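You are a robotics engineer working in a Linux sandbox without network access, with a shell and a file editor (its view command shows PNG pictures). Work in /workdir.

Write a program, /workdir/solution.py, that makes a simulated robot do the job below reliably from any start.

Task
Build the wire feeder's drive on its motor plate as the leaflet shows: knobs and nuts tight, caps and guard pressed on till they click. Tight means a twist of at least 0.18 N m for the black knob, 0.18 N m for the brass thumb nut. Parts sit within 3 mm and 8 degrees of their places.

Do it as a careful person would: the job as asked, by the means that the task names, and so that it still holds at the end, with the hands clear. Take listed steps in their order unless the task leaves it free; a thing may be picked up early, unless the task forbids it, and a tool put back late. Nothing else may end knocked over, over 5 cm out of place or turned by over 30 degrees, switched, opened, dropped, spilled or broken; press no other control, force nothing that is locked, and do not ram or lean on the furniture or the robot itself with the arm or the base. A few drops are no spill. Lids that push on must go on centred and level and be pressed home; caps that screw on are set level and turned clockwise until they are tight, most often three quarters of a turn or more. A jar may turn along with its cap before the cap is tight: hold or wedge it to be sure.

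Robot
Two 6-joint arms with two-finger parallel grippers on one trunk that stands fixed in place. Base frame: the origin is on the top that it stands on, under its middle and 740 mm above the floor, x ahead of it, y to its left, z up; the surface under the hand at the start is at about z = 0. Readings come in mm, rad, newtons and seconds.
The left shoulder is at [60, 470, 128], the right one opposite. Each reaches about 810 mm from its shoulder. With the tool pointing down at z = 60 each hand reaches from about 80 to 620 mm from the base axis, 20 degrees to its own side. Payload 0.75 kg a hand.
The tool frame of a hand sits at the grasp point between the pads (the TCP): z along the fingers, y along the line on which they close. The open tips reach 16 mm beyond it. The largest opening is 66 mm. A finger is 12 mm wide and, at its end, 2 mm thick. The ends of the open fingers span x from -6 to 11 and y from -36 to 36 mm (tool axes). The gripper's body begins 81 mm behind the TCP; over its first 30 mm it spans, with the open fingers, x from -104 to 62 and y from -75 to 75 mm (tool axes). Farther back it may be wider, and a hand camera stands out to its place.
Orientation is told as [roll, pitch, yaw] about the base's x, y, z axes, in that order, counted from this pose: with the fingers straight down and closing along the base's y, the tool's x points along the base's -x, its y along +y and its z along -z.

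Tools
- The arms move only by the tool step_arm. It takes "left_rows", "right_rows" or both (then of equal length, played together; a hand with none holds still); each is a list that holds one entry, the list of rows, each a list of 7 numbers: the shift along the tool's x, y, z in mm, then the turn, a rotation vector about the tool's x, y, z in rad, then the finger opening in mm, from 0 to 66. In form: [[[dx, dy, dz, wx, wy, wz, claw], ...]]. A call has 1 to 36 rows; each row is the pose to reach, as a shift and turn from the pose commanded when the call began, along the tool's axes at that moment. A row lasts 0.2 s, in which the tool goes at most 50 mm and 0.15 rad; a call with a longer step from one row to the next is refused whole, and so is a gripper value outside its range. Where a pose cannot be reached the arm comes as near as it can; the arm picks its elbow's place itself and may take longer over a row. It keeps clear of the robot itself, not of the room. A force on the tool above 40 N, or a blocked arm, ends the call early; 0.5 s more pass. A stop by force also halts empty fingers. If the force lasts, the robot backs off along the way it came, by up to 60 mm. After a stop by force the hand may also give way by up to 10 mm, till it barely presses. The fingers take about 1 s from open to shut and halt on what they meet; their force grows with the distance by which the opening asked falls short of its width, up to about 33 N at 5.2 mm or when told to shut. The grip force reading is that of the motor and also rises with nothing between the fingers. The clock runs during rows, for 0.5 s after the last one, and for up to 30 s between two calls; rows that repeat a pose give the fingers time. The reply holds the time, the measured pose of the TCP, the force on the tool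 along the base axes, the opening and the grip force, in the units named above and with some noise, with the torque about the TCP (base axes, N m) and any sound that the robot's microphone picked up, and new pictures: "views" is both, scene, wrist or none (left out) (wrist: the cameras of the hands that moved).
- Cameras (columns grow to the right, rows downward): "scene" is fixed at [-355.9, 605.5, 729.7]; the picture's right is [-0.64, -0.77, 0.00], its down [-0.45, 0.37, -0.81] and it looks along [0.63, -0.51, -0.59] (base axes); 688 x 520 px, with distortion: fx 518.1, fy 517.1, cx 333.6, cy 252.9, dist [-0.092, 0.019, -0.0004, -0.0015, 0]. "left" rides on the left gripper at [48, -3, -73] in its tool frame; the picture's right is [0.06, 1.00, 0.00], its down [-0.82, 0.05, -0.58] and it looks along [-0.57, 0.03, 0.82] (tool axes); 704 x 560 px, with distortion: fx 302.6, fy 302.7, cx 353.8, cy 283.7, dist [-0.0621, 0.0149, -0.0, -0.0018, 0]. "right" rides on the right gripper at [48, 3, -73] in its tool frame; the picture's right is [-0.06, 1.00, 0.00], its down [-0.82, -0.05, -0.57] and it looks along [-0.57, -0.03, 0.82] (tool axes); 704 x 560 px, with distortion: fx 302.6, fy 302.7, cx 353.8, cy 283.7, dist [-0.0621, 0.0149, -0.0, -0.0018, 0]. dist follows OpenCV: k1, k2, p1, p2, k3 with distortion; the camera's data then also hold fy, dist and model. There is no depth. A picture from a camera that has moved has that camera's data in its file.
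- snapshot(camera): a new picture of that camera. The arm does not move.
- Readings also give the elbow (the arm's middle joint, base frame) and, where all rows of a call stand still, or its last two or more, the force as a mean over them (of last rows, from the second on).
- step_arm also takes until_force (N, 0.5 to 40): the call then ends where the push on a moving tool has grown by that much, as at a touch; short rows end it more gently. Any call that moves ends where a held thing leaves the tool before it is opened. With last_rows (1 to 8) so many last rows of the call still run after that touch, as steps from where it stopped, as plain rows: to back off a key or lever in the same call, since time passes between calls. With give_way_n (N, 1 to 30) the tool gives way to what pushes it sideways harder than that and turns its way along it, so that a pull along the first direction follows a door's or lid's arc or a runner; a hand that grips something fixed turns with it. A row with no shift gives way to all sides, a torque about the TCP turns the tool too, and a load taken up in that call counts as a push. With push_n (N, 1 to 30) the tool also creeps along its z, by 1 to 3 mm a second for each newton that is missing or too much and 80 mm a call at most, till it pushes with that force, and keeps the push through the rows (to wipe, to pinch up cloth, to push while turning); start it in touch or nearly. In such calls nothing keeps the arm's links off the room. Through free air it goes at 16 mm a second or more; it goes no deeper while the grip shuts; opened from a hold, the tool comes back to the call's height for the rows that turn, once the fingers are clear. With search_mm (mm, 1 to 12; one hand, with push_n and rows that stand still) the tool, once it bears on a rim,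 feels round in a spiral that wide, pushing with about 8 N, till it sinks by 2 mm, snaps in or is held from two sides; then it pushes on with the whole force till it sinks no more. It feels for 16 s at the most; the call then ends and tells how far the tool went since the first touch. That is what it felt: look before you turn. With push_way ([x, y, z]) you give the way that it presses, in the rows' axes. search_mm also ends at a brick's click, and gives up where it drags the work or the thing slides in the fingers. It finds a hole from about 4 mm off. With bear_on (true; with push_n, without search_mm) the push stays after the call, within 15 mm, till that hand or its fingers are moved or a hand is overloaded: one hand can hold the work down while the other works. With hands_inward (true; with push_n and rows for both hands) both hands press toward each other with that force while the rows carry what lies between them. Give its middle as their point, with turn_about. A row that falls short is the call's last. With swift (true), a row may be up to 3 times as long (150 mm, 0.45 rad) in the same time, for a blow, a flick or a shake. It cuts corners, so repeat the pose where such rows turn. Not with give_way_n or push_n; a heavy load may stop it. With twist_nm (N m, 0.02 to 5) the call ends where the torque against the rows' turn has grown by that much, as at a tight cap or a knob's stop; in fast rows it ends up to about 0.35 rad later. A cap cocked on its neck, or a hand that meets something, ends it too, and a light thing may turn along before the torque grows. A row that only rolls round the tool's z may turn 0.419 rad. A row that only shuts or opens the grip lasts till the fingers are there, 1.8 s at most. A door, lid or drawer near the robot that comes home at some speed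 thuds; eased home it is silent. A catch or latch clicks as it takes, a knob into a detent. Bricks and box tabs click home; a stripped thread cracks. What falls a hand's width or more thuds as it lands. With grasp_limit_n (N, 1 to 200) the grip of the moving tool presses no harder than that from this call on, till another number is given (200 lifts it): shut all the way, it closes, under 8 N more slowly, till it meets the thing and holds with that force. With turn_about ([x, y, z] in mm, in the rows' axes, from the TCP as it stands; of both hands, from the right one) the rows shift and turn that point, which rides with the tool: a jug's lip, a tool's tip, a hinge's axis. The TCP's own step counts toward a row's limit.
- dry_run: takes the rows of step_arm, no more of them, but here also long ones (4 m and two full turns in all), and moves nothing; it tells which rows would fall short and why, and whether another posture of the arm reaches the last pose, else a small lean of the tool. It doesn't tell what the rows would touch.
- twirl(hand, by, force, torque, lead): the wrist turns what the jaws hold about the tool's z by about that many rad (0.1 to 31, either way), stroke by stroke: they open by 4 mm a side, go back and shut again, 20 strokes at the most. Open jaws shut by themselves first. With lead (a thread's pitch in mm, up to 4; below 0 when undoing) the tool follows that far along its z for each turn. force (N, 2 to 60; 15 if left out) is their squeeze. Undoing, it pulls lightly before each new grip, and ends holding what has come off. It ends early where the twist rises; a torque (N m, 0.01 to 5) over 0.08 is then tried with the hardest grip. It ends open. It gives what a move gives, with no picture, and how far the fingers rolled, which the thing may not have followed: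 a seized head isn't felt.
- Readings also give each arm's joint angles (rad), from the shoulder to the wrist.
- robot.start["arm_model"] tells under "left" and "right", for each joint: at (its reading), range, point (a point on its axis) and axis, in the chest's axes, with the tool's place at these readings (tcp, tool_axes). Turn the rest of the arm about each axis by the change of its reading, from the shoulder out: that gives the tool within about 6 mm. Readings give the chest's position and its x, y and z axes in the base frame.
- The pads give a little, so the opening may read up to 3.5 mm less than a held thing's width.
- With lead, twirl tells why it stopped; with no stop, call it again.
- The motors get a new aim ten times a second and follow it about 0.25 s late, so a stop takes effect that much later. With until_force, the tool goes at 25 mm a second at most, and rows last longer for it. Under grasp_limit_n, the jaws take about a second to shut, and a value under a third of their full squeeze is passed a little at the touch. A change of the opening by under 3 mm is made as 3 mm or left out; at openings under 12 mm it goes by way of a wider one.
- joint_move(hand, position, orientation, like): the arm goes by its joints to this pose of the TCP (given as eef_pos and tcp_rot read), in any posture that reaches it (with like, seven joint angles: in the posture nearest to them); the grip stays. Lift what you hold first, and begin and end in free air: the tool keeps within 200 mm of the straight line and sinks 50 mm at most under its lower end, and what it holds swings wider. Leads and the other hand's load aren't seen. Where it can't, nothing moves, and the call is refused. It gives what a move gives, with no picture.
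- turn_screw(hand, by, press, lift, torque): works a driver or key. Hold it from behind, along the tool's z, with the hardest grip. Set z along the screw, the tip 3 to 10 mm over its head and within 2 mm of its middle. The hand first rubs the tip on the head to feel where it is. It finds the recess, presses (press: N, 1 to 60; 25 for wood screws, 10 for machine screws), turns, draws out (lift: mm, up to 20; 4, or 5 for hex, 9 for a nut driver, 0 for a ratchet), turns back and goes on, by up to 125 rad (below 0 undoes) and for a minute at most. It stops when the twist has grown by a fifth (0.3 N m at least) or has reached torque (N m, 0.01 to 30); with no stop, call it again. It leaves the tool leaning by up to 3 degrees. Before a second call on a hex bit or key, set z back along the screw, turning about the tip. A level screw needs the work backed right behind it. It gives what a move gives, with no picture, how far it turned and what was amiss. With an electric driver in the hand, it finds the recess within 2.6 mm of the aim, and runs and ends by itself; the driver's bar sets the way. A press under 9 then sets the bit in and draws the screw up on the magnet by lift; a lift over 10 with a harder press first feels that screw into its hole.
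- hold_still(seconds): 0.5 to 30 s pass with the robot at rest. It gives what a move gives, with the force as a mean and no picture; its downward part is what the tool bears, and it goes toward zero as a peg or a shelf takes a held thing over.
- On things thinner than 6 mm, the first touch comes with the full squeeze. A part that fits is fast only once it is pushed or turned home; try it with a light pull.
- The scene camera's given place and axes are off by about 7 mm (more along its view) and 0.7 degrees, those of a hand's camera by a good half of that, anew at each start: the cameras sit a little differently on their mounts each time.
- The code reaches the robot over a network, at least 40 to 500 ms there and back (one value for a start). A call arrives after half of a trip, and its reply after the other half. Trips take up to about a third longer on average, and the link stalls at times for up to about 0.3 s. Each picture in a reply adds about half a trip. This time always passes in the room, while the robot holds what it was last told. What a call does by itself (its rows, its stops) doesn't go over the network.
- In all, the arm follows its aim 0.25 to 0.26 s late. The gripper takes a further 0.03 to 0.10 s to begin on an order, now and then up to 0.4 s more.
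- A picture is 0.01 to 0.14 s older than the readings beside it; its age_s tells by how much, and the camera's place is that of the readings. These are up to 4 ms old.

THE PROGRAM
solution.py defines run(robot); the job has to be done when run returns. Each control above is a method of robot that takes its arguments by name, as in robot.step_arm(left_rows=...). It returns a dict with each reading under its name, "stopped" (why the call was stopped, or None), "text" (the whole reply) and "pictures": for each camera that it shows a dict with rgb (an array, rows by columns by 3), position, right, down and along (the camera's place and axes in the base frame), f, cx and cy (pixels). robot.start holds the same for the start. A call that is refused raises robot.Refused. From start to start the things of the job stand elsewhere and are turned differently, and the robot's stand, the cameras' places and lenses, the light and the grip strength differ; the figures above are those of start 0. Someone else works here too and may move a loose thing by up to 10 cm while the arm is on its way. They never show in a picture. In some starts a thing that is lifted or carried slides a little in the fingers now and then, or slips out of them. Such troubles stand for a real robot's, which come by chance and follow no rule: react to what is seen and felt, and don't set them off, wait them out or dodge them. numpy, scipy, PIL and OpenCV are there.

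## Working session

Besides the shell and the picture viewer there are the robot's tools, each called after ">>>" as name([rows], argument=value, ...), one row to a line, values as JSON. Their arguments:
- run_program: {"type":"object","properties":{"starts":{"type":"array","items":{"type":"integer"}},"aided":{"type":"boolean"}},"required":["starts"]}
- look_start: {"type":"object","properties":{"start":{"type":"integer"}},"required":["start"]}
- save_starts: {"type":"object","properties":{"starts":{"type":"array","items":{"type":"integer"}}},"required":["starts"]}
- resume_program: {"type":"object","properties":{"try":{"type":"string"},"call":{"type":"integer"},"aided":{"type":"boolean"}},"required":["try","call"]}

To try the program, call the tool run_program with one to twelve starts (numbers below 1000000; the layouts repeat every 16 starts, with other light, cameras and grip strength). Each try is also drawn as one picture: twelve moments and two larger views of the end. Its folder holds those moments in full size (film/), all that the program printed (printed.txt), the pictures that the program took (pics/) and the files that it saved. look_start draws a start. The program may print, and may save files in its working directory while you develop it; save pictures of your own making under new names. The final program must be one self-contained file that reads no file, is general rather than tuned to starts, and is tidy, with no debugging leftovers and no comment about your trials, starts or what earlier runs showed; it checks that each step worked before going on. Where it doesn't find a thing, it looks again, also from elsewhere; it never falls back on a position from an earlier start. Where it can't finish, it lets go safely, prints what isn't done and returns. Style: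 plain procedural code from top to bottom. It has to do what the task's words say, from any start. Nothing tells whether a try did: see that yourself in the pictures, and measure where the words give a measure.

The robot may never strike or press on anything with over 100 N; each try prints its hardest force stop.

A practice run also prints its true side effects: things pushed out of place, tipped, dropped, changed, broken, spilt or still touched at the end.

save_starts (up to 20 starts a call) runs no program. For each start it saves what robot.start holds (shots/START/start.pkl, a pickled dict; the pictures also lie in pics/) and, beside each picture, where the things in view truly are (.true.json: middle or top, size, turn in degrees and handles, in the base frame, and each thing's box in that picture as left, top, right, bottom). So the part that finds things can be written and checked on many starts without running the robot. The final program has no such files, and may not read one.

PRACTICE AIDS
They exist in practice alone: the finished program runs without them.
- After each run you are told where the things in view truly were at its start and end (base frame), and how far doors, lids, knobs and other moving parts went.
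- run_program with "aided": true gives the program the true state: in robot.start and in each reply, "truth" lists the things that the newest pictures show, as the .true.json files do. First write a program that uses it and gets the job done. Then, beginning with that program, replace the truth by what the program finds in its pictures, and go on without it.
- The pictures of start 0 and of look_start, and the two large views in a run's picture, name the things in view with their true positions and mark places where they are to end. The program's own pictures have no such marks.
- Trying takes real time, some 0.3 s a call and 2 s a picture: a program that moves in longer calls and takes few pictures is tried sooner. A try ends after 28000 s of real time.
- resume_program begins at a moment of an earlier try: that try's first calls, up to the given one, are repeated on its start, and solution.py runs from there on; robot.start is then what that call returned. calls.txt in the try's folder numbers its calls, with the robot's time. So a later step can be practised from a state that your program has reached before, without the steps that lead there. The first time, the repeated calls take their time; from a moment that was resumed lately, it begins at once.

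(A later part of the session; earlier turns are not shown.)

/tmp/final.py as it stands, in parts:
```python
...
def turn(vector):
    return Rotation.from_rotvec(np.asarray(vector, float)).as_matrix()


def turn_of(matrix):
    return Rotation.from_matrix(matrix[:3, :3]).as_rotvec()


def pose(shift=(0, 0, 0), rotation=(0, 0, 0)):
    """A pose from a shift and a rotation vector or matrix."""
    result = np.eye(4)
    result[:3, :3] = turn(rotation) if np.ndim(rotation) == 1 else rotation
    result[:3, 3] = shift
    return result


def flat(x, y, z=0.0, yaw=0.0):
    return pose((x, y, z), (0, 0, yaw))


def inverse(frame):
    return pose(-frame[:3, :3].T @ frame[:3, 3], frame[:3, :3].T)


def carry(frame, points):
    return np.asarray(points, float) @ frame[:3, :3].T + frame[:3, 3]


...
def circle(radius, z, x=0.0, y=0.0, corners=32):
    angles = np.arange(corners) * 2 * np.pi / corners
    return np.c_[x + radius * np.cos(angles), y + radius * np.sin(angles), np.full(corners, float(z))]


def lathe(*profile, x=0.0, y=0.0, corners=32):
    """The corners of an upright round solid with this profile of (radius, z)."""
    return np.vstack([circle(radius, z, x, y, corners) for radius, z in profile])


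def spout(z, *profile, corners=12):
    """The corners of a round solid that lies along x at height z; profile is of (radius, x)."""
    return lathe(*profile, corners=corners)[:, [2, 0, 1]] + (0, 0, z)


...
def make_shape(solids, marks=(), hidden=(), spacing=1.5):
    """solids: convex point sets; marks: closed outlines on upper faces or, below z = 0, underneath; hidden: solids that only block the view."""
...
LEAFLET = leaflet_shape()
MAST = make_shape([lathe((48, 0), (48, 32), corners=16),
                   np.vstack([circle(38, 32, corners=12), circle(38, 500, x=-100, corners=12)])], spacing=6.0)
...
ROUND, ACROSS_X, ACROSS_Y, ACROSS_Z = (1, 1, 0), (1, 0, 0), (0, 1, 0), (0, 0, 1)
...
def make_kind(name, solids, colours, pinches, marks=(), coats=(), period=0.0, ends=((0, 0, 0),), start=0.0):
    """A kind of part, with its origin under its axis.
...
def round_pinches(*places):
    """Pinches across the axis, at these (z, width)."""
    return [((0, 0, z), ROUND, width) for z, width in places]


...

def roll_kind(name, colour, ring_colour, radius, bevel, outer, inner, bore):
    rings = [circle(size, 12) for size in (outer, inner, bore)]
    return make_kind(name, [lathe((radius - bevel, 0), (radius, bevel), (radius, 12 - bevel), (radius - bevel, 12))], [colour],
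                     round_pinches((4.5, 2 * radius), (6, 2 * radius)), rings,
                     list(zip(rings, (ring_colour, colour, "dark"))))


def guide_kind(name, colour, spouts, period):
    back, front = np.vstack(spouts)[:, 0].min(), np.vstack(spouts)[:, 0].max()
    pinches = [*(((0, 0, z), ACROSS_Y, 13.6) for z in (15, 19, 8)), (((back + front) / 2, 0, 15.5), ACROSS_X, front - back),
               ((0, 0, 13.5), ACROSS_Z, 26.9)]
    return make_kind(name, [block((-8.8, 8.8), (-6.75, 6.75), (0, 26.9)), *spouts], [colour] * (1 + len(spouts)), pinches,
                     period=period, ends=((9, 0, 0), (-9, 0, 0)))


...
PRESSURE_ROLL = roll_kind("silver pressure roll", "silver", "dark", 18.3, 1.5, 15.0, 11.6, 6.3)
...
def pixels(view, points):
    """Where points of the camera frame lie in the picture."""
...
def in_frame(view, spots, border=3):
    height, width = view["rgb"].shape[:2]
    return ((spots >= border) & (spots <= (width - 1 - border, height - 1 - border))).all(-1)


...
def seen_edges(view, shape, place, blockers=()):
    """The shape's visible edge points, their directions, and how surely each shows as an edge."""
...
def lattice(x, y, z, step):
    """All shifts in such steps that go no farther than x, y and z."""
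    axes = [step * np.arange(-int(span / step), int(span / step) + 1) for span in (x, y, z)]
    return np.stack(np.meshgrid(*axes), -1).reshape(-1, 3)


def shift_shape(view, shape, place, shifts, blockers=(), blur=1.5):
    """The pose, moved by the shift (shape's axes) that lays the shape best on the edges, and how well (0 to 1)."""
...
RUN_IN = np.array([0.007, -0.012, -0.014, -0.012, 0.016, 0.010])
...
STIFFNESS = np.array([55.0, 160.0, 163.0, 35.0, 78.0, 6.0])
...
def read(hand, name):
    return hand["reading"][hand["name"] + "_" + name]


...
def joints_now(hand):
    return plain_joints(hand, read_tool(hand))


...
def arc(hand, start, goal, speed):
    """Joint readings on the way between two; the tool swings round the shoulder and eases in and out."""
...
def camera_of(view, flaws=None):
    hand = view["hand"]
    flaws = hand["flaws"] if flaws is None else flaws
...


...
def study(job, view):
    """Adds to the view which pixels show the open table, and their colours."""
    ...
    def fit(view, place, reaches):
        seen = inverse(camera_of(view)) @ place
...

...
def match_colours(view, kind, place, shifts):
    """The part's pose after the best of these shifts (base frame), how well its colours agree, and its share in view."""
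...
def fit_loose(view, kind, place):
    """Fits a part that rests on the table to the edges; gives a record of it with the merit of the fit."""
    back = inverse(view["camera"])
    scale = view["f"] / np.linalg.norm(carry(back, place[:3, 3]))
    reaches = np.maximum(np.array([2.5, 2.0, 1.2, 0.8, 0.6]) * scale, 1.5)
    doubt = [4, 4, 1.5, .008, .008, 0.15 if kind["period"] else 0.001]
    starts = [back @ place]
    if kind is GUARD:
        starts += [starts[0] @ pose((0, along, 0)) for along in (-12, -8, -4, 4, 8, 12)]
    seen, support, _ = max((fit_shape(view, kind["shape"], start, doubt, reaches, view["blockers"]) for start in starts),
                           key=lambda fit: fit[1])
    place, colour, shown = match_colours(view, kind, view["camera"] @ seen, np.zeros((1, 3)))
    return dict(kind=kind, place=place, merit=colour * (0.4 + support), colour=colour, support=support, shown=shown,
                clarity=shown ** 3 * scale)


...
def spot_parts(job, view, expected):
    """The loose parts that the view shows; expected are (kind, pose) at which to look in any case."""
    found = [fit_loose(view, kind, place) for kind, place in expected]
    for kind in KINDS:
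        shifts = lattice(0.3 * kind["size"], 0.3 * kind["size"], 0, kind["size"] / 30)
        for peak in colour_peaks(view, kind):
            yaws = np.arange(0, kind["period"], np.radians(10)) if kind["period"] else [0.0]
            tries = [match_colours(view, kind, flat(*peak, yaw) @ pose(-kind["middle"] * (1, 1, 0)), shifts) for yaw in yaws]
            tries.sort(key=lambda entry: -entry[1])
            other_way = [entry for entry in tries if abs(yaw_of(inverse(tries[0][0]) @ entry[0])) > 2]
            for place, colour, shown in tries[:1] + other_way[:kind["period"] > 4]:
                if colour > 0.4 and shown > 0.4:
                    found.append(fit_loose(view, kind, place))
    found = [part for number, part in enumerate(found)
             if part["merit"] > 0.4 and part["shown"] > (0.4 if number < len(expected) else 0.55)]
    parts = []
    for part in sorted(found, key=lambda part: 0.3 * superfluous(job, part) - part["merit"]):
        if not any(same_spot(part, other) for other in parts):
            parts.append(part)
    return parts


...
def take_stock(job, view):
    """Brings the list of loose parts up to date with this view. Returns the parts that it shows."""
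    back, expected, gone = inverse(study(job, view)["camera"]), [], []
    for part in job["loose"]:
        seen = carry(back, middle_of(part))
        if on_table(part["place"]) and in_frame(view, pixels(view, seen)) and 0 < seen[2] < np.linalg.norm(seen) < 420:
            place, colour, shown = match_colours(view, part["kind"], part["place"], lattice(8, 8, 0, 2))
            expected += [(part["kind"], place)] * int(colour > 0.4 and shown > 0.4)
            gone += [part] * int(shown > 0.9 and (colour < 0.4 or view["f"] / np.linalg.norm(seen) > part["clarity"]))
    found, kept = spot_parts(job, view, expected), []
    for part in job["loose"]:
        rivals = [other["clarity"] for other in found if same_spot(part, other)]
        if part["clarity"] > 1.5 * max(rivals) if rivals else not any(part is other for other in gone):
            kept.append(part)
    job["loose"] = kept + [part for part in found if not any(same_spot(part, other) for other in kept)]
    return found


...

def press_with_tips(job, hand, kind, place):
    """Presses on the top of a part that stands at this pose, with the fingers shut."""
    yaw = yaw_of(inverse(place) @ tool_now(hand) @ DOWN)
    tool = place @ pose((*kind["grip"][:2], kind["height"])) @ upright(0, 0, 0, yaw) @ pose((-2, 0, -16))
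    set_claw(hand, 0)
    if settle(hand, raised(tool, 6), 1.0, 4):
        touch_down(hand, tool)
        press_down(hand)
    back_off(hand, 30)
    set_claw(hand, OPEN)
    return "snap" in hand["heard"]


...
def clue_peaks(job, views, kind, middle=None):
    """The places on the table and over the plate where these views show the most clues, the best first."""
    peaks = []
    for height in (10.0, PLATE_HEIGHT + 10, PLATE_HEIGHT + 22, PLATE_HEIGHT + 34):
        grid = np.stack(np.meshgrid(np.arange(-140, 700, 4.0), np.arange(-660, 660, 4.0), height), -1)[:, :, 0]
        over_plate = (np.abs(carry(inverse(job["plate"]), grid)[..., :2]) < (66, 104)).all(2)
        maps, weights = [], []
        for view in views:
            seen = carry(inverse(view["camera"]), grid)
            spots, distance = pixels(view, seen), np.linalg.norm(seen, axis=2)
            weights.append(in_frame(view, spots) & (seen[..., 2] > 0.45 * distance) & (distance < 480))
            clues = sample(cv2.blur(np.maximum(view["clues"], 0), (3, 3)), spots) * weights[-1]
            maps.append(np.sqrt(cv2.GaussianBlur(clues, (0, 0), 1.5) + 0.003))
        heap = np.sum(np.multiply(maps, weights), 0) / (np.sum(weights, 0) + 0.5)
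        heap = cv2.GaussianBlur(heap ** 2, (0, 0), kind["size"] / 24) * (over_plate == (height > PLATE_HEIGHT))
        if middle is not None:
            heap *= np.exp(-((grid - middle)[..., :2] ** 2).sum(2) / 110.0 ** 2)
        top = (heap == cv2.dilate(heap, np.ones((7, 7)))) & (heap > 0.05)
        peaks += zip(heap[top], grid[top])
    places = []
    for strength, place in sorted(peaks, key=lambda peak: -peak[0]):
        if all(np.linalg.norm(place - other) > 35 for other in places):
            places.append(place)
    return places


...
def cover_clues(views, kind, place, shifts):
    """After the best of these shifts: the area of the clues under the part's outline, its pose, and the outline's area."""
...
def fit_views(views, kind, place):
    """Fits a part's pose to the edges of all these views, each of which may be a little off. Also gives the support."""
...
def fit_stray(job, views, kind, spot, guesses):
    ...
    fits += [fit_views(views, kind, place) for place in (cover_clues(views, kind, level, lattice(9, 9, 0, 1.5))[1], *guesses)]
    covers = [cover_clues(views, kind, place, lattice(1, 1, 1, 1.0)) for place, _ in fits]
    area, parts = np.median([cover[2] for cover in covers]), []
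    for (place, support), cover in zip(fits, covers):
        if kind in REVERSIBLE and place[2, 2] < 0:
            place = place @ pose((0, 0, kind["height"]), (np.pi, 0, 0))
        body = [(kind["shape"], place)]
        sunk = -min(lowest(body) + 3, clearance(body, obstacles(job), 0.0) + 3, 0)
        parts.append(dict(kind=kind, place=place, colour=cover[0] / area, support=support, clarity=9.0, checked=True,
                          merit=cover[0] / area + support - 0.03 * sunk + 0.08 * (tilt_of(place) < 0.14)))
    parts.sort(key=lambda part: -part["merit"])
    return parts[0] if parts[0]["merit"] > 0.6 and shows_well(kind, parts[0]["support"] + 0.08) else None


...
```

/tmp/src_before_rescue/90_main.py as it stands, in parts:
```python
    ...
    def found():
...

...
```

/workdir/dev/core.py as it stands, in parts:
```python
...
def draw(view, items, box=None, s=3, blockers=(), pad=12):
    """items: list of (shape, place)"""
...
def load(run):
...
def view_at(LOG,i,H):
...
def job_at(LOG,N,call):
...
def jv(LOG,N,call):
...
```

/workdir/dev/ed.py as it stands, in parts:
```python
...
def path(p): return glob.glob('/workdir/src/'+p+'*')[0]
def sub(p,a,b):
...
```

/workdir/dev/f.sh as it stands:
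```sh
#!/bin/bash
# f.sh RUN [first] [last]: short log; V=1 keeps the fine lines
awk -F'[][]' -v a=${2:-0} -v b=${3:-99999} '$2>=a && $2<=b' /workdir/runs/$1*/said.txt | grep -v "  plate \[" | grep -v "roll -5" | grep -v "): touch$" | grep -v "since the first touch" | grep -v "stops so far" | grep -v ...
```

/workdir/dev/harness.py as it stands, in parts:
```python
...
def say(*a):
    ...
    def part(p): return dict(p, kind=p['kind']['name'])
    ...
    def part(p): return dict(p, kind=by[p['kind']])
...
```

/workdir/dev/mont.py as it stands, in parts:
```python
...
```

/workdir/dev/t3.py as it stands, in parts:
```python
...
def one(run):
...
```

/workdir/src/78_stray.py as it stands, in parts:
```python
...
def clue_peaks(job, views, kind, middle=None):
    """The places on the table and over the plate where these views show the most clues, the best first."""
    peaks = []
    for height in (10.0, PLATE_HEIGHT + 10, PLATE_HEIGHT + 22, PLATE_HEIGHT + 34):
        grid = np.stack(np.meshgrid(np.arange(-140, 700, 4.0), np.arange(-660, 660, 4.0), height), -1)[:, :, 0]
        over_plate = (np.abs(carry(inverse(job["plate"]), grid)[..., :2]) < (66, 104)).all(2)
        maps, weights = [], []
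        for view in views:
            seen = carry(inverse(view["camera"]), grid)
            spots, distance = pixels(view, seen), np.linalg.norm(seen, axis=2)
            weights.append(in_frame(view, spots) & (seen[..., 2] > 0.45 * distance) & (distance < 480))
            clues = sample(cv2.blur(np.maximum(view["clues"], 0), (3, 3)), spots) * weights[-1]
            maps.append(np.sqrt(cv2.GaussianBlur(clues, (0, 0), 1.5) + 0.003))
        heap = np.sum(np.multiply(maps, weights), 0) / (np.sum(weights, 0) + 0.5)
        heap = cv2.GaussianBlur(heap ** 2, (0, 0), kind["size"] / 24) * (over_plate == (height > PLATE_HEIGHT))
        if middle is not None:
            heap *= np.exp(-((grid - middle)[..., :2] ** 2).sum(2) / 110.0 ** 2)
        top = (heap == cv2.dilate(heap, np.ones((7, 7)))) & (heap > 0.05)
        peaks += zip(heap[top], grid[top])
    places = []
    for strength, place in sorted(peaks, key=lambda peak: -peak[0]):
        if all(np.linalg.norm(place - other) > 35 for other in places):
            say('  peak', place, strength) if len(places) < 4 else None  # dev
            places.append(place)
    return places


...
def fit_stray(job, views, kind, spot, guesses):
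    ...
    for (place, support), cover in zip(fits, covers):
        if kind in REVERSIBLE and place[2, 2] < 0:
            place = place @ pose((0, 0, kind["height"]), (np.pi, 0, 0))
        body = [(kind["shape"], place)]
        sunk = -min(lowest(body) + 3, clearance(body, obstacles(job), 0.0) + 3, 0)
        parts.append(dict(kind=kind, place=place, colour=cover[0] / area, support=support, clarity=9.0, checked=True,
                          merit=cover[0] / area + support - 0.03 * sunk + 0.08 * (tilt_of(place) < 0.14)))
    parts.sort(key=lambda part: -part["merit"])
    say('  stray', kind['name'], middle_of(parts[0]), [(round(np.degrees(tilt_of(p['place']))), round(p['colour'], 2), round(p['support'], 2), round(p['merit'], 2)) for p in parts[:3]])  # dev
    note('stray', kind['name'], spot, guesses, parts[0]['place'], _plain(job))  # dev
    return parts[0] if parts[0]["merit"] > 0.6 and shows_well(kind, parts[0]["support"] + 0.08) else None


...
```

```bash
cd /workdir/dev && cat > t5.py <<'EOF'
from core import *
# dumps of loose silver rolls over time
for run in sys.argv[1:]:
    LOG,N=load(run); prev=None
    for n,a,k in N:
        if a[0]=='state':
            cur=[(p['kind'][:14],np.round(p['place'][:2,3]).tolist(),round(p['merit'],2),round(p['clarity'],1)) for p in a[1]['loose'] if 'silver' in p['kind']]
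            if cur!=prev: print(run,n,cur)
            prev=cur
EOF
python3 t5.py 032_start64 032_start65 032_start68 032_start79; W=220 ./f.sh 032_start65 60 80;  W=220 ./f.sh 032_start65 480 492 | grep -v relax
```

```text
032_start64 61 [('silver pressur', [169.0, 236.0], 0.94, 0.8), ('silver pressur', [284.0, -217.0], 0.71, 0.7)]
032_start64 111 [('silver pressur', [169.0, 236.0], 0.94, 0.8), ('silver pressur', [284.0, -213.0], 0.63, 0.6)]
032_start64 250 [('silver pressur', [169.0, 236.0], 0.94, 0.8), ('silver pressur', [281.0, -212.0], 0.6, 0.6)]
032_start64 384 [('silver pressur', [281.0, -212.0], 0.6, 0.6)]
032_start64 572 [('silver pressur', [284.0, -212.0], 0.83, 1.7)]
032_start64 605 []
032_start65 78 [('silver pressur', [-16.0, -250.0], 0.9, 0.8), ('silver pressur', [443.0, 333.0], 0.78, 1.7)]
032_start65 278 [('silver pressur', [-16.0, -250.0], 0.9, 0.8)]
032_start65 681 []
032_start68 76 [('silver pressur', [386.0, 364.0], 0.78, 1.7)]
032_start68 277 [('silver pressur', [386.0, 364.0], 0.78, 1.7), ('silver pressur', [440.0, -401.0], 0.49, 1.7)]
032_start68 608 [('silver pressur', [440.0, -401.0], 0.41, 1.7)]
032_start68 663 []
032_start79 80 [('silver pressur', [391.0, 57.0], 0.56, 1.3)]
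032_start79 587 [('silver pressur', [175.0, -461.0], 1.02, 9.0)]
032_start79 648 []
[61] [216.6 51.7 50. 0. 0. 0.0] [0, 0, 0, 3, 0, 0, 0, 0, 0, 0, 0, 0]
[64] look_at left [439.2 332.1 5.6] ['silver pressure roll', [443.0, 333.0], 0.7, 'brass pinion', [393.0, 299.0], 0.6]
[67] look_at left [550.6 235.4 13.6] []
[70] look_at left [363.2 60.4 13.5] ['red cap', [384.0, 23.0], 0.8, 'green pressure arm', [363.0, 119.0], 0.7]
[73] look_at right [293.6 -280.8 5.4] ['black knob', [306.0, -245.0], 1.1]
[75] look_at right [382.5 -325.3 9.5 ] ['white gear', [386.0, -318.0], 0.6]
[77] look_at right [52.8 0.0 13.6] ['black middle guide', [51.0, 2.0], 0.4]
[77] [0, 0, 0, 1, 0, 0, 0, 0, 0, 0, 0, 0]
[77] direct left 0.9 0.5
[80] pick white gear left [375.1 441.9 10.1] [[375.9, 442.9, 10.7], 0.6]
[484] mounted? brass thumb nut True True
[491] search silver pressure roll [324. 76. 10.]
```

```bash
cd /workdir/dev && cat > t6.py <<'EOF'
from core import *
ims=[]
for run,xy,a,b in (('032_start64',(169,236),330,384),('032_start65',(443,333),220,278),('032_start68',(440,-401),608,630),('032_start79',(175,-461),55,63)):
    LOG,N=load(run)
    for c in range(a,b):
        if not LOG[c][2].get('pictures'): continue
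        try: job,view=jv(LOG,N,c)
        except IndexError:
            n0=[n for n,a_,k in N if a_[0]=='state'][0]; job=job_at(LOG,N,n0)
            for h in job['hands'].values(): h['reading']=LOG[c][2]
            view=view_at(LOG,c,job['hands'])
        study(job,view); back=inverse(view['camera']); seen=carry(back,(*xy,6.0))
        if seen[2]>0 and in_frame(view,pixels(view,seen)) and np.linalg.norm(seen)<450:
            place,colour,shown=match_colours(view,PRESSURE_ROLL,flat(*xy),lattice(8,8,0,2))
            r=fit_loose(view,PRESSURE_ROLL,place)
            if shown<0.3: continue
            print(run,c,'dist',round(np.linalg.norm(seen)),'colour %.2f shown %.2f'%(colour,shown),'fit merit %.2f col %.2f sup %.2f'%(r['merit'],r['colour'],r['support']))
            im=draw(view,[(PRESSURE_ROLL['shape'],back@r['place'])],s=200,pad=25)
            ims.append(cv2.resize(im,(200,200)))
from PIL import Image
while len(ims)%6: ims.append(ims[0]*0)
Image.fromarray(np.vstack([np.hstack(ims[i:i+6]) for i in range(0,len(ims),6)])).save('/workdir/pics/t.png')
EOF
python3 t6.py
```

```text
032_start64 330 dist 312 colour 0.35 shown 1.00 fit merit 0.37 col 0.35 sup 0.65
032_start65 227 dist 419 colour 0.24 shown 1.00 fit merit 0.23 col 0.22 sup 0.65
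032_start68 610 dist 150 colour 0.40 shown 1.00 fit merit 0.40 col 0.38 sup 0.65
032_start68 612 dist 163 colour 0.56 shown 1.00 fit merit 0.68 col 0.59 sup 0.74
032_start68 615 dist 162 colour 0.46 shown 1.00 fit merit 0.55 col 0.48 sup 0.74
032_start68 617 dist 165 colour 0.34 shown 1.00 fit merit 0.41 col 0.35 sup 0.78
032_start68 619 dist 151 colour 0.39 shown 1.00 fit merit 0.22 col 0.30 sup 0.32
032_start68 621 dist 161 colour 0.32 shown 1.00 fit merit 0.35 col 0.30 sup 0.74
032_start68 624 dist 161 colour 0.42 shown 1.00 fit merit 0.50 col 0.44 sup 0.73
032_start68 627 dist 163 colour 0.36 shown 1.00 fit merit 0.41 col 0.37 sup 0.71
032_start68 629 dist 152 colour 0.42 shown 1.00 fit merit 0.46 col 0.42 sup 0.70
032_start79 61 dist 418 colour 0.53 shown 0.54 fit merit 0.57 col 0.53 sup 0.67
```

View /workdir/pics/t.png

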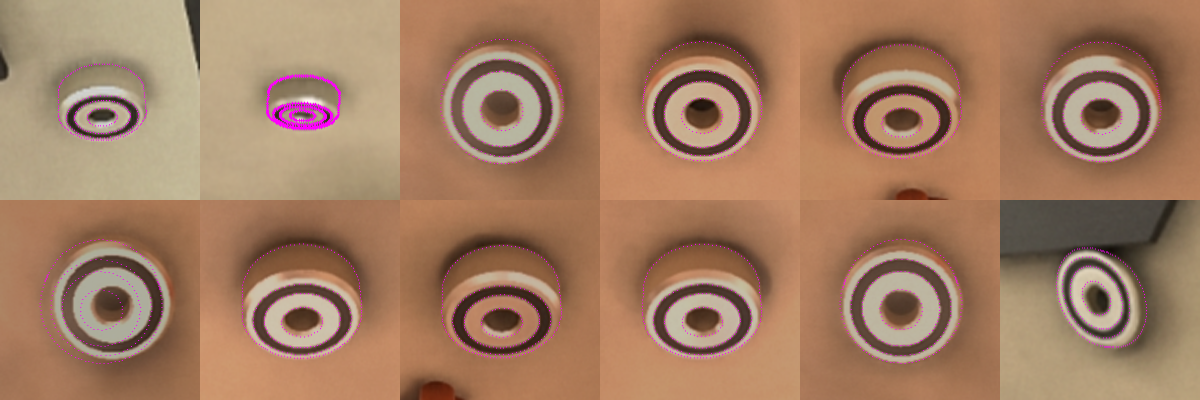

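```bash
cd /workdir/dev && cat > t7.py <<'EOF'
from core import *
ims=[]
LOG,N=load('032_start65')
for c in list(range(509,517))+list(range(541,548)):
    if not LOG[c][2].get('pictures'): continue
    job,view=jv(LOG,N,c)
    back=inverse(camera_of(view))
    im=draw(view,[(MAST,back)],box=(0,0,704,560),s=0.75)
    ims.append(cv2.resize(im,(528,420)))
from PIL import Image
ims=ims[:6]
while len(ims)%3: ims.append(ims[0]*0)
Image.fromarray(np.vstack([np.hstack(ims[i:i+3]) for i in range(0,len(ims),3)])).save('/workdir/pics/t.png')
EOF
python3 t7.py
```

```text
(no output)
```

View /workdir/pics/t.png

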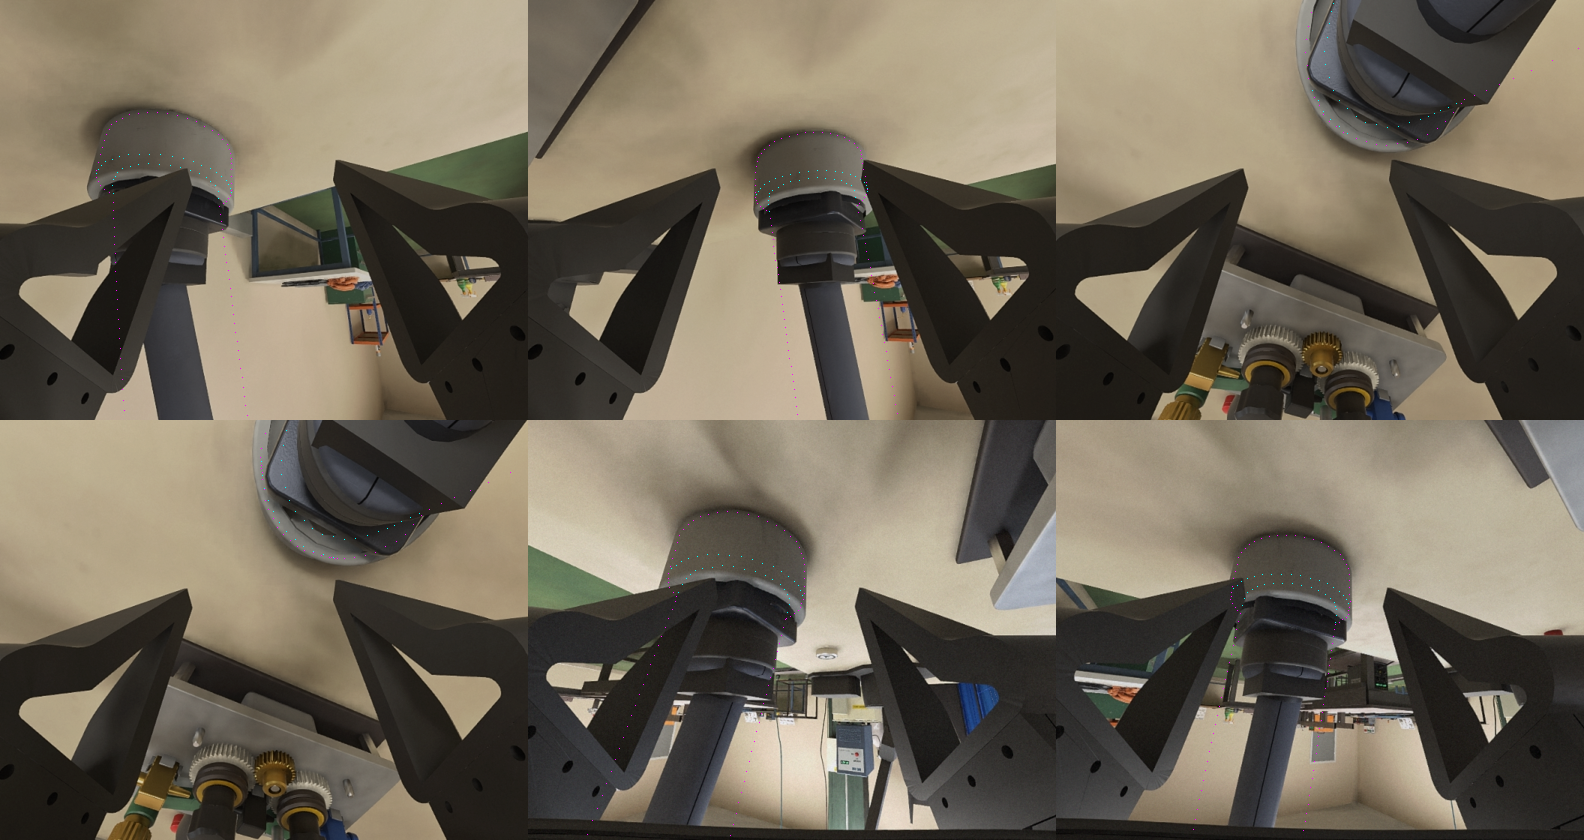

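```bash
cd /workdir/dev && cat > t7.py <<'EOF'
from core import *
ims=[]
LOG,N=load('032_start65')
M=make_shape([lathe((48.5, 0), (48.5, 46), corners=16), lathe((46,46),(46,64),corners=16),
                   np.vstack([circle(39, 64, corners=12), circle(39, 110, corners=12), circle(38, 500, x=-100, corners=12)])], spacing=3.0)
for c in list(range(509,517))+list(range(541,548)):
    if not LOG[c][2].get('pictures'): continue
    job,view=jv(LOG,N,c)
    back=inverse(camera_of(view))
    im=draw(view,[(M,back)],box=(0,0,704,560),s=3)
    ims.append(cv2.resize(im,(528,420),interpolation=cv2.INTER_AREA))
    u=pixels(view,carry(back,np.array([[0,0,50.]])))[0]
    x0=int(np.clip(u[0]-150,0,404)); y0=int(np.clip(u[1]-150,0,260))
    ims[-1]=draw(view,[(M,back)],box=(x0,y0,x0+300,y0+300),s=1.7)
    for e in [seen_edges(view,M,back)]:
        for x,y in pixels(view,carry(back,e[0])): cv2.circle(ims[-1],(int((x-x0+.5)*1.7),int((y-y0+.5)*1.7)),1,(255,0,255),-1)
from PIL import Image
ims=ims[:6]
Image.fromarray(np.vstack([np.hstack(ims[i:i+3]) for i in range(0,len(ims),3)])).save('/workdir/pics/t.png')
EOF
python3 t7.py
```

```text
(no output)
```

View /workdir/pics/t.png

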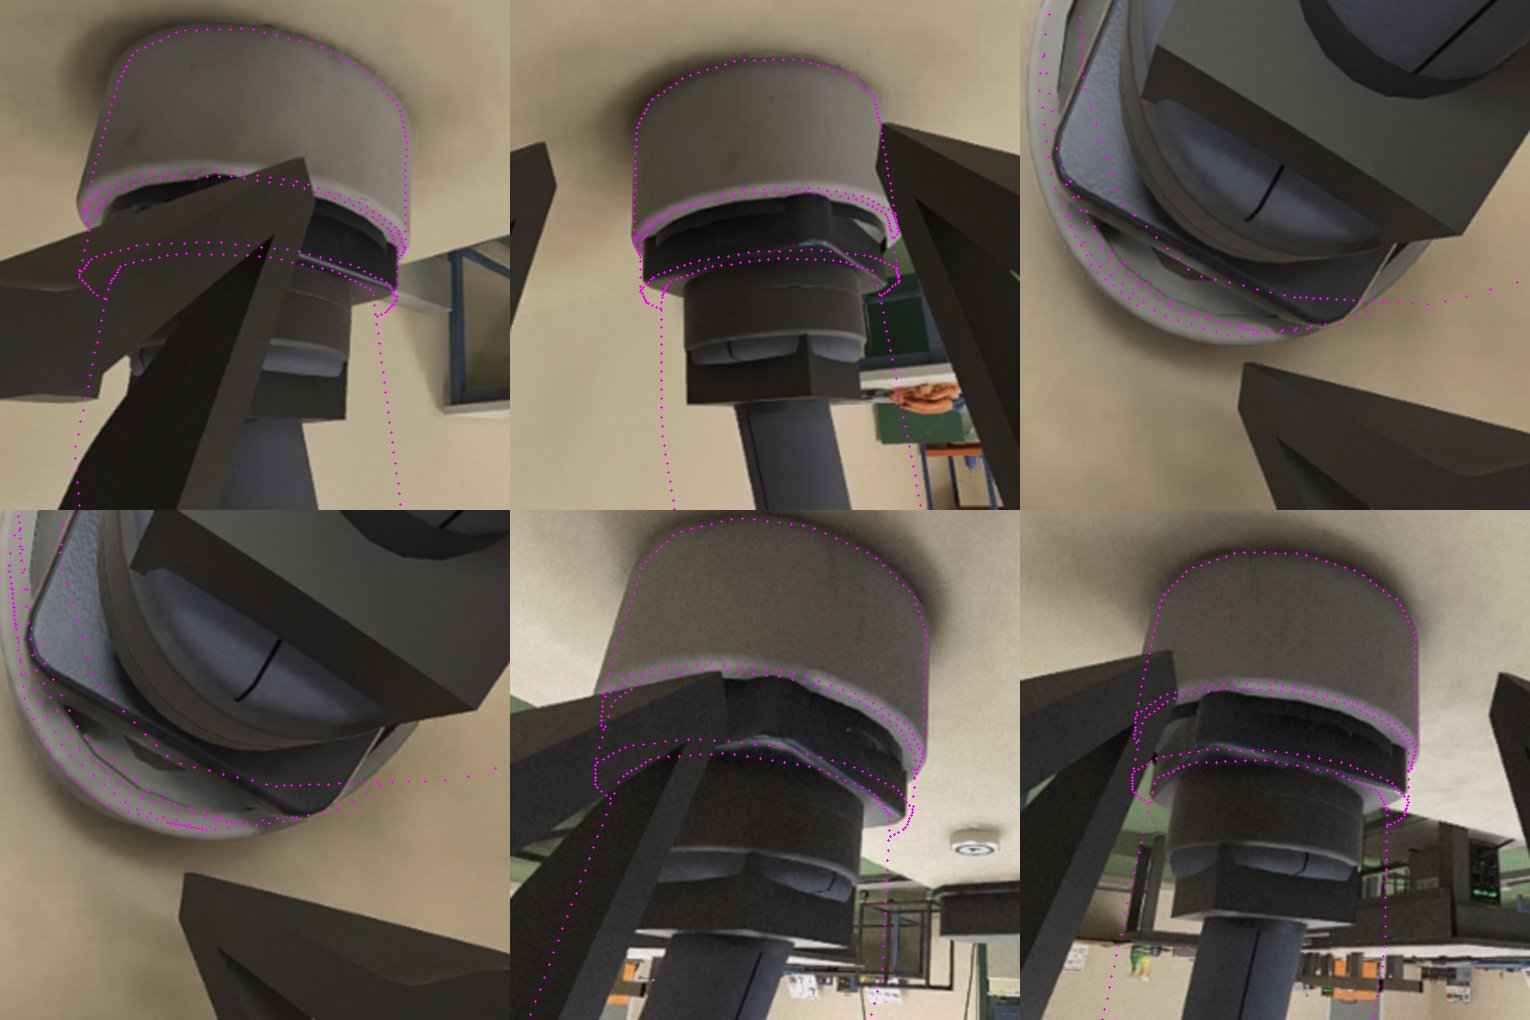

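```bash
cd /workdir/dev && cat ed.py; cat t2.py; nproc; sed -i 's#glob.glob(./workdir/runs/031_\*.)+#glob.glob("/workdir/runs/032_*")+glob.glob("/workdir/runs/031_*")+#' t3.py; time python3 t3.py > /tmp/t3_before.txt 2>&1; cat /tmp/t3_before.txt | cut -c1-220
```

```text
import glob
def path(p): return glob.glob('/workdir/src/'+p+'*')[0]
def sub(p,a,b):
    p=path(p); s=open(p).read(); assert a in s,(p,a); open(p,'w').write(s.replace(a,b))
def cut(p,start,end,new):
    p=path(p); s=open(p).read(); a=s.index(start); b=s.index(end,a) if end else len(s); open(p,'w').write(s[:a]+new+s[b:])
from core import *
import re
for run in ('029_start33','029_start39','029_start43','031_start55','031_start60'):
    LOG,N=load(run); L=open(glob.glob(f'/workdir/runs/{run}/said.txt')[0]).read()
    for m in re.finditer(r'\[(\d+)\] pick orange',L):
        c=int(m.group(1)); job,view=jv(LOG,N,c); t=time.time()
        print(run,c,[(twist_of(p['place'])[[0,1,2,5]],round(p['merit'],2),round(p['support'],2)) for p in take_stock(job,view) if p['kind'] is GUARD],round(time.time()-t,1))
for run,cs,spot in (('031_start48',(684,694,704),(166.5,237.4)),('031_start47',(644,656,666),(174.5,-462.3))):
    LOG,N=load(run)
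    for c in cs:
        job,view=jv(LOG,N,c); job['loose']=[p for p in job['loose'] if np.linalg.norm(p['place'][:2,3]-spot)>20]+[dict(kind=PRESSURE_ROLL,place=flat(*spot),merit=1,clarity=0)]
        print(run,c,[(p['kind']['name'],round(p['merit'],2),round(p['shown'],2)) for p in take_stock(job,view) if np.linalg.norm(p['place'][:2,3]-spot)<20])
2
29_start32 [0,0,0,0,0,0,0,0,0,0,0,0] [0,0,0,0,0,0,0,0,0,0,0,0] []
29_start33 [0,0,0,0,0,0,0,0,0,0,0,0] [0,0,0,0,0,0,0,0,0,0,0,0] []
29_start35 [0,0,0,0,0,0,0,0,0,0,0,0] [0,0,0,0,0,0,0,0,0,0,0,0] []
29_start36 [0,0,0,0,0,0,0,0,0,0,0,0] [0,0,0,0,0,0,0,0,0,0,0,0] []
29_start38 [0,0,0,0,0,0,0,0,0,0,0,0] [0,0,0,0,0,0,0,0,0,0,0,0] []
29_start39 [0,1,0,0,0,-1,0,0,0,0,0,0] [0,0,0,0,0,0,0,0,0,0,0,0] [('silver pressure roll', [470.0, 177.0], 0.54)]
29_start41 [0,0,0,1,0,0,0,0,0,0,0,0] [0,0,0,1,0,0,0,0,0,0,0,0] [('black middle guide', [372.0, -79.0], 0.44)]
29_start42 [0,0,0,0,0,0,0,0,0,0,0,0] [0,0,0,0,0,0,0,0,0,0,0,0] []
29_start43 [0,0,0,0,0,0,0,0,0,0,0,0] [0,0,0,0,0,0,0,0,0,0,0,0] []
29_start44 [0,0,0,0,0,0,0,0,0,0,0,0] [0,0,0,0,0,0,0,0,0,0,0,0] []
29_start45 [0,0,0,0,0,0,0,0,0,0,0,0] [0,0,0,0,0,0,0,0,0,0,0,0] []
29_start46 [0,1,0,0,0,0,0,0,-1,0,0,0] [0,1,0,0,0,0,0,0,-1,0,0,0] [('brass pinion', [320.0, -27.0], 0.58)]
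31_start47 [0,0,0,0,0,0,0,0,0,-1,0,0] [0,0,0,0,0,0,0,0,0,0,0,0] [('silver pressure roll', [174.0, -462.0], 0.6)]
31_start48 [0,0,0,0,0,-1,2,0,1,-1,0,0] [0,0,0,0,0,-1,1,0,1,0,0,0] [('brass thumb nut', [380.0, 272.0], 0.6), ('black knob', [52.0, -11.0], 0.45)]
31_start49 [0,0,0,0,0,0,0,0,0,-1,0,0] [0,0,0,0,0,0,0,0,0,0,0,0] [('silver pressure roll', [-15.0, -250.0], 0.95)]
31_start50 [0,0,0,0,0,0,0,0,0,0,0,0] [0,0,0,0,0,0,0,0,0,0,0,0] []
31_start52 [0,0,0,0,0,-1,0,0,1,0,0,0] [0,0,0,0,0,0,0,0,0,0,0,0] []
31_start53 [0,0,0,0,0,0,0,0,0,0,0,0] [0,0,0,0,0,0,0,0,0,0,0,0] []
31_start55 [0,0,0,0,0,0,0,0,0,0,0,0] [0,0,0,0,0,0,0,0,0,0,0,0] []
31_start56 [0,0,0,0,0,0,0,0,0,0,0,0] [0,0,0,0,0,0,0,0,0,0,0,0] []
31_start58 [0,0,0,0,0,0,0,0,0,0,0,0] [0,0,0,0,0,0,0,0,0,0,0,0] []
31_start60 [0,0,0,0,0,0,0,0,0,0,0,0] [0,0,0,0,0,0,0,0,0,0,0,0] []
31_start61 [0,0,0,1,0,0,0,0,0,0,1,0] [0,0,0,1,0,0,0,0,0,0,2,0] [('red cap', [571.0, 23.0], 0.98), ('red cap', [-0.0, 251.0], 1.1), ('red cap', [570.0, 59.0], 0.83), ('black middle guide', [515.0, -230.0], 0.47)]
31_start62 [0,0,0,0,0,0,0,0,-1,0,0,0] [0,0,0,0,0,0,0,0,-1,0,0,0] []
32_start64 [0,0,0,0,0,0,0,0,0,0,0,0] [0,0,0,0,0,0,0,0,0,0,0,0] []
32_start65 [0,0,0,3,0,0,0,0,0,0,0,0] [0,0,0,3,0,0,0,0,0,0,0,0] [('black middle guide', [363.0, 60.0], 0.51), ('black middle guide', [551.0, 235.0], 0.5)]
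32_start67 [0,0,0,0,0,0,0,0,0,0,0,0] [0,0,0,0,0,0,0,0,0,0,0,0] []
32_start68 [0,0,0,0,0,-1,0,-1,1,0,0,0] [0,0,0,0,0,-1,0,-1,1,0,0,0] [('silver pressure roll', [444.0, -404.0], 0.5), ('brass thumb nut', [499.0, -298.0], 0.45)]
32_start70 [0,0,0,0,0,0,0,0,0,0,0,0] [0,0,0,0,0,0,0,0,0,0,0,0] []
32_start71 [0,0,0,0,0,0,0,0,0,0,0,0] [0,0,0,0,0,0,0,0,0,0,0,0] []
32_start73 [0,0,0,1,0,0,0,0,0,0,0,0] [0,0,0,1,0,0,0,0,0,0,0,0] [('black middle guide', [374.0, -78.0], 0.44)]
32_start74 [0,0,0,0,0,0,0,0,0,0,0,0] [0,0,0,0,0,0,0,0,0,0,0,0] []
32_start75 [0,0,0,0,0,0,0,0,0,0,0,0] [0,0,0,0,0,0,0,0,0,0,0,0] []
32_start77 [0,0,0,0,1,0,0,0,0,0,0,0] [0,0,0,0,1,0,0,0,0,0,0,0] [('brass outlet guide', [531.0, 163.0], 0.43)]
32_start78 [0,0,0,1,0,0,0,0,0,0,0,0] [0,0,0,1,0,0,0,0,0,0,0,0] [('black middle guide', [52.0, -15.0], 0.41)]
32_start79 [0,0,0,0,0,0,0,0,0,-1,0,0] [0,0,0,0,0,0,0,0,0,-1,0,0] []
real	5m18.582s
user	10m19.006s
sys	0m6.784s
```

```bash
cd /workdir && cp -r src /tmp/src_032 && cd dev && cat > e1.py <<'EOF'
from ed import *
import re, glob
sub('20', 'MAST = make_shape([lathe((48, 0), (48, 32), corners=16),', 'MAST = make_shape([lathe((50.5, 0), (50.5, 46), (46, 64), corners=16),')
sub('55', '''    return dict(kind=kind, place=place, merit=colour * (0.4 + support), colour=colour, support=support, shown=shown,
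                clarity=shown ** 3 * scale)''',
'''    merit = max(colour, support - 0.2) * (0.4 + support)
    return dict(kind=kind, place=place, merit=merit, support=support, shown=shown, clarity=shown ** 3 * scale)''')
sub('55', '''"""Fits a part that rests on the table to the edges; gives a record of it with the merit of the fit."""''',
'''"""Fits a part that rests on the table to the edges; gives a record of it with the merit of the fit.

    Bright metal mirrors the table's colour, so very clear edges make up for a poor match of the colours.
    """''')
sub('55', '''expected += [(part["kind"], place)] * int(colour > 0.4 and shown > 0.4)''', '''expected += [(part["kind"], place), (part["kind"], part["place"])] * int(colour > 0.2 and shown > 0.4)''')
sub('55', '''(colour < 0.4 or view["f"]''', '''(colour < 0.2 or view["f"]''')
sub('55', '''if colour > 0.4 and shown > 0.4:''', '''if colour > (0.28 if kind is PRESSURE_ROLL else 0.4) and shown > 0.4:''')
# tidying
sub('22', '''def roll_kind(name, colour, ring_colour, radius, bevel, outer, inner, bore):
    rings = [circle(size, 12) for size in (outer, inner, bore)]
    return make_kind(name, [lathe((radius - bevel, 0), (radius, bevel), (radius, 12 - bevel), (radius - bevel, 12))], [colour],
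                     round_pinches((4.5, 2 * radius), (6, 2 * radius)), rings,''',
'''def roll_kind(name, colour, ring_colour, radius, bevel, outer, inner, hole):
    body = lathe((radius - bevel, 0), (radius, bevel), (radius, 12 - bevel), (radius - bevel, 12))
    rings = [circle(size, 12) for size in (outer, inner, hole)]
    return make_kind(name, [body], [colour], round_pinches((4.5, 2 * radius), (6, 2 * radius)), rings,''')
p=path('22'); s=open(p).read(); s=re.sub(r'\bseat\(', 'make_seat(', s); open(p,'w').write(s)
for f in ('70','72'):
    p=path(f); s=open(p).read(); s=re.sub(r'(?<![\w\'])roll\(', 'roll_wrist(', s); open(p,'w').write(s)
for f in ('65','90'):
    p=path(f); s=open(p).read(); s=re.sub(r'(?<![\w\'])pick\(job', 'pick_up(job', s); open(p,'w').write(s)
sub('72','def press_with_tips(job, hand','def press_with_tips(hand'); sub('72','press_with_tips(job, hand','press_with_tips(hand')
sub('78','''    for strength, place in sorted(peaks, key=lambda peak: -peak[0]):''','''    for _, place in sorted(peaks, key=lambda peak: -peak[0]):''')
sub('78','''say('  peak', place, strength)''','''say('  peak', place, _)''')
sub('78','''parts.append(dict(kind=kind, place=place, colour=cover[0] / area, support=support, clarity=9.0, checked=True,''','''parts.append(dict(kind=kind, place=place, support=support, clarity=9.0, checked=True,''')
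sub('78','''round(p['colour'], 2), ''','')
EOF
python3 e1.py; cd ..; grep -n '"colour"\]' src/*.py; grep -n "colour" dev/harness.py; cat src/[0-9]*.py | grep -v '# dev$' > /tmp/final.py; python3 /tmp/lint.py; awk 'length>124 {print FNR": "$0}' /tmp/final.py
```

```text
unused globals ['run']
double []
long [(93, 144), (221, 130), (337, 127), (673, 126), (723, 129), (800, 129), (1670, 127), (1674, 131), (2020, 126)]
2315
93:     """solids: convex point sets; marks: closed outlines on upper faces or, below z = 0, underneath; hidden: solids that only block the view."""
221:     cells = [np.array([(0.5 * up - 0.3, y, 3 + 0.866 * up) for y, up in ((-half, low), (half, low), (half, high), (-half, high))])
315: MIDDLE = guide_kind("black middle guide", "dark", [spout(15.3, (3.6, 8.9 * end), (1.5, 18 * end)) for end in (1, -1)], np.pi)
337:                    *(((-7.5, y, 12), axes, width) for y in (25, -25) for axes, width in ((ACROSS_X, 19.8), (ACROSS_Z, 23.3)))],
673:                          @ pose((1 - share) * ends[0][:3, 3] + share * ends[1][:3, 3], ends[0][:3, :3] @ turn(share * change))
712:         path = arc(hand, joints_now(hand), goal + RUN_IN, 25.0) + [goal + share * RUN_IN for share in (1, 0.7, 0.45, 0.2, 0)]
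723:     return np.array([np.r_[(place - tool)[:3, 3], turn_of(place @ inverse(tool))] for place in moved]) @ load / 0.001 / STIFFNESS
800:     "green": [((-9, 9), (0.02, 0.6), (-9, -0.15)), ((-9, 9), (0.17, 0.6), (-9, -0.08)), ((-9, -0.6), (-0.15, 0.6), (-9, -0.08))],
948:     for distance, yaw, pitch, roll in ((290, 0, -0.15, 0), (200, 0, -0.1, 0), (210, 0.8, -0.1, 0.3), (210, -0.8, -0.1, -0.3),
1147:             tries = [match_colours(view, kind, flat(*peak, yaw) @ pose(-kind["middle"] * (1, 1, 0)), shifts) for yaw in yaws]
1524:         starts = [shift_shape(view, shape, guess @ pose(rotation=(0, pitch, 0)) @ flat(0, 0, 0, yaw), lattice(8, 0, 10, 1.0),
1670:     yaws = [0] if not kind["period"] else np.arange(-0.12, 0.13, 0.04) if kind["keyed"] else np.arange(0, kind["period"], 0.15)
1674:         start, _ = max((shift_shape(view, kind["shape"], place, shifts, blockers) for place in places), key=lambda found: found[1])
1678:     cocked = [guess @ pose((0, 0, 5), tilt) for tilt in np.vstack([circle(0.13, 0, corners=8), circle(0.26, 0, corners=12)])]
1901:     """Adds a map to the view: up to 1 where it shows this kind's colours and nothing known has them, -1 at other colours."""
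2020:     fits += [fit_views(views, kind, place) for place in (cover_clues(views, kind, level, lattice(9, 9, 0, 1.5))[1], *guesses)]
```

```bash
cd /workdir/dev && cat > e1.py <<'EOF'
from ed import *
sub('10', '''    """solids: convex point sets; marks: closed outlines on upper faces or, below z = 0, underneath; hidden: solids that only block the view."""''',
'''    """The edge points and the bodies of a shape.

    solids: convex point sets; marks: closed outlines on upper faces or, below z = 0, underneath;
    hidden: solids that block the view and take room, but whose edges aren't looked for.
    """''')
sub('20', '''    cells = [np.array([(0.5 * up - 0.3, y, 3 + 0.866 * up) for y, up in ((-half, low), (half, low), (half, high), (-half, high))])
''', '''    cells = [np.array([(0.5 * up - 0.3, y, 3 + 0.866 * up)
                       for y, up in ((-half, low), (half, low), (half, high), (-half, high))])
''')
sub('22', '''MIDDLE = guide_kind("black middle guide", "dark", [spout(15.3, (3.6, 8.9 * end), (1.5, 18 * end)) for end in (1, -1)], np.pi)''',
'''MIDDLE = guide_kind("black middle guide", "dark",
                    [spout(15.3, (3.6, 8.9 * end), (1.5, 18 * end)) for end in (1, -1)], np.pi)''')
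sub('22', '''for y in (25, -25) for axes, width in ((ACROSS_X, 19.8)''', '''for y in (25, -25)
                     for axes, width in ((ACROSS_X, 19.8)''')
sub('40', '''ends[1][:3, 3], ends[0][:3, :3] @ turn(share * change))''', '''ends[1][:3, 3],
                                ends[0][:3, :3] @ turn(share * change))''')
sub('40', '''        path = arc(hand, joints_now(hand), goal + RUN_IN, 25.0) + [goal + share * RUN_IN for share in (1, 0.7, 0.45, 0.2, 0)]
''', '''        path = arc(hand, joints_now(hand), goal + RUN_IN, 25.0)
        path += [goal + share * RUN_IN for share in (1, 0.7, 0.45, 0.2, 0)]
''')
sub('40', '''    return np.array([np.r_[(place - tool)[:3, 3], turn_of(place @ inverse(tool))] for place in moved]) @ load / 0.001 / STIFFNESS''',
'''    levers = np.array([np.r_[(place - tool)[:3, 3], turn_of(place @ inverse(tool))] for place in moved]) / 0.001
    return levers @ load / STIFFNESS''')
sub('45', '''(-9, -0.08)), ((-9, -0.6)''', '''(-9, -0.08)),
              ((-9, -0.6)''')
sub('50', '''    for distance, yaw, pitch, roll in ((290, 0, -0.15, 0), (200, 0, -0.1, 0), (210, 0.8, -0.1, 0.3), (210, -0.8, -0.1, -0.3),
                                       (200, -1.7, 0.1, -0.1), (330, 0, -0.65, 0), (190, 0, -0.5, 0),
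                                       (240, 0.3, -0.3, -0.4), (200, 1.6, 0.1, 0.15)):''',
'''    for distance, yaw, pitch, roll in ((290, 0, -0.15, 0), (200, 0, -0.1, 0), (210, 0.8, -0.1, 0.3),
                                       (210, -0.8, -0.1, -0.3), (200, -1.7, 0.1, -0.1), (330, 0, -0.65, 0),
                                       (190, 0, -0.5, 0), (240, 0.3, -0.3, -0.4), (200, 1.6, 0.1, 0.15)):''')
sub('55', '''(1, 1, 0)), shifts) for yaw in yaws]''', '''(1, 1, 0)), shifts)
                     for yaw in yaws]''')
sub('65', '''flat(0, 0, 0, yaw), lattice(8, 0, 10, 1.0),
                              blockers, 3.0) for''', '''flat(0, 0, 0, yaw),
                              lattice(8, 0, 10, 1.0), blockers, 3.0) for''')
sub('70', '''    yaws = [0] if not kind["period"] else np.arange(-0.12, 0.13, 0.04) if kind["keyed"] else np.arange(0, kind["period"], 0.15)
''', '''    yaws = np.arange(-0.12, 0.13, 0.04) if kind["keyed"] else np.arange(0, kind["period"] or 0.1, 0.15)
''')
sub('70', '''        start, _ = max((shift_shape(view, kind["shape"], place, shifts, blockers) for place in places), key=lambda found: found[1])
''', '''        start, _ = max((shift_shape(view, kind["shape"], place, shifts, blockers) for place in places),
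                       key=lambda found: found[1])
''')
sub('70', '''    cocked = [guess @ pose((0, 0, 5), tilt) for tilt in np.vstack([circle(0.13, 0, corners=8), circle(0.26, 0, corners=12)])]
''', '''    cocked = [guess @ pose((0, 0, 5), tilt) for tilt in (*circle(0.13, 0, corners=8), *circle(0.26, 0, corners=12))]
''')
sub('78', '''"""Adds a map to the view: up to 1 where it shows this kind's colours and nothing known has them, -1 at other colours."""''',
 '''"""Adds a map to the view: up to 1 where it shows this kind's colours and nothing known has them, -1 at others."""''')
sub('78', '''    fits += [fit_views(views, kind, place) for place in (cover_clues(views, kind, level, lattice(9, 9, 0, 1.5))[1], *guesses)]
''', '''    _, level, _ = cover_clues(views, kind, level, lattice(9, 9, 0, 1.5))
    fits += [fit_views(views, kind, place) for place in (level, *guesses)]
''')
EOF
python3 e1.py; cd ..; cat src/[0-9]*.py | grep -v '# dev$' > /tmp/final.py; python3 /tmp/lint.py; cd dev; time python3 t3.py > /tmp/t3_after.txt 2>&1; diff /tmp/t3_before.txt /tmp/t3_after.txt | cut -c1-260
```

```text
unused globals ['run']
double []
long []
2329
14c14
< 31_start48 [0,0,0,0,0,-1,2,0,1,-1,0,0] [0,0,0,0,0,-1,1,0,1,0,0,0] [('brass thumb nut', [380.0, 272.0], 0.6), ('black knob', [52.0, -11.0], 0.45)]
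---
> 31_start48 [0,0,0,0,0,-1,2,0,1,-1,0,0] [0,0,0,0,0,-1,0,0,1,0,0,0] [('brass thumb nut', [380.0, 272.0], 0.6)]
23c23
< 31_start61 [0,0,0,1,0,0,0,0,0,0,1,0] [0,0,0,1,0,0,0,0,0,0,2,0] [('red cap', [571.0, 23.0], 0.98), ('red cap', [-0.0, 251.0], 1.1), ('red cap', [570.0, 59.0], 0.83), ('black middle guide', [515.0, -230.0], 0.47)]
---
> 31_start61 [0,0,0,1,0,0,0,0,0,0,1,0] [0,0,0,1,0,0,0,0,0,0,2,0] [('red cap', [571.0, 23.0], 0.99), ('red cap', [-0.0, 251.0], 1.1), ('red cap', [570.0, 59.0], 0.97), ('black middle guide', [515.0, -230.0], 0.47)]
26c26
< 32_start65 [0,0,0,3,0,0,0,0,0,0,0,0] [0,0,0,3,0,0,0,0,0,0,0,0] [('black middle guide', [363.0, 60.0], 0.51), ('black middle guide', [551.0, 235.0], 0.5)]
---
> 32_start65 [0,0,0,3,0,0,0,0,0,0,0,0] [0,0,0,2,0,0,0,0,0,0,0,0] [('black middle guide', [363.0, 60.0], 0.51), ('black middle guide', [551.0, 235.0], 0.5)]
35c35
< 32_start78 [0,0,0,1,0,0,0,0,0,0,0,0] [0,0,0,1,0,0,0,0,0,0,0,0] [('black middle guide', [52.0, -15.0], 0.41)]
---
> 32_start78 [0,0,0,1,0,0,0,0,0,0,0,0] [0,0,0,0,0,0,0,0,0,0,0,0] []
real	5m33.207s
user	10m47.648s
sys	0m6.162s
```

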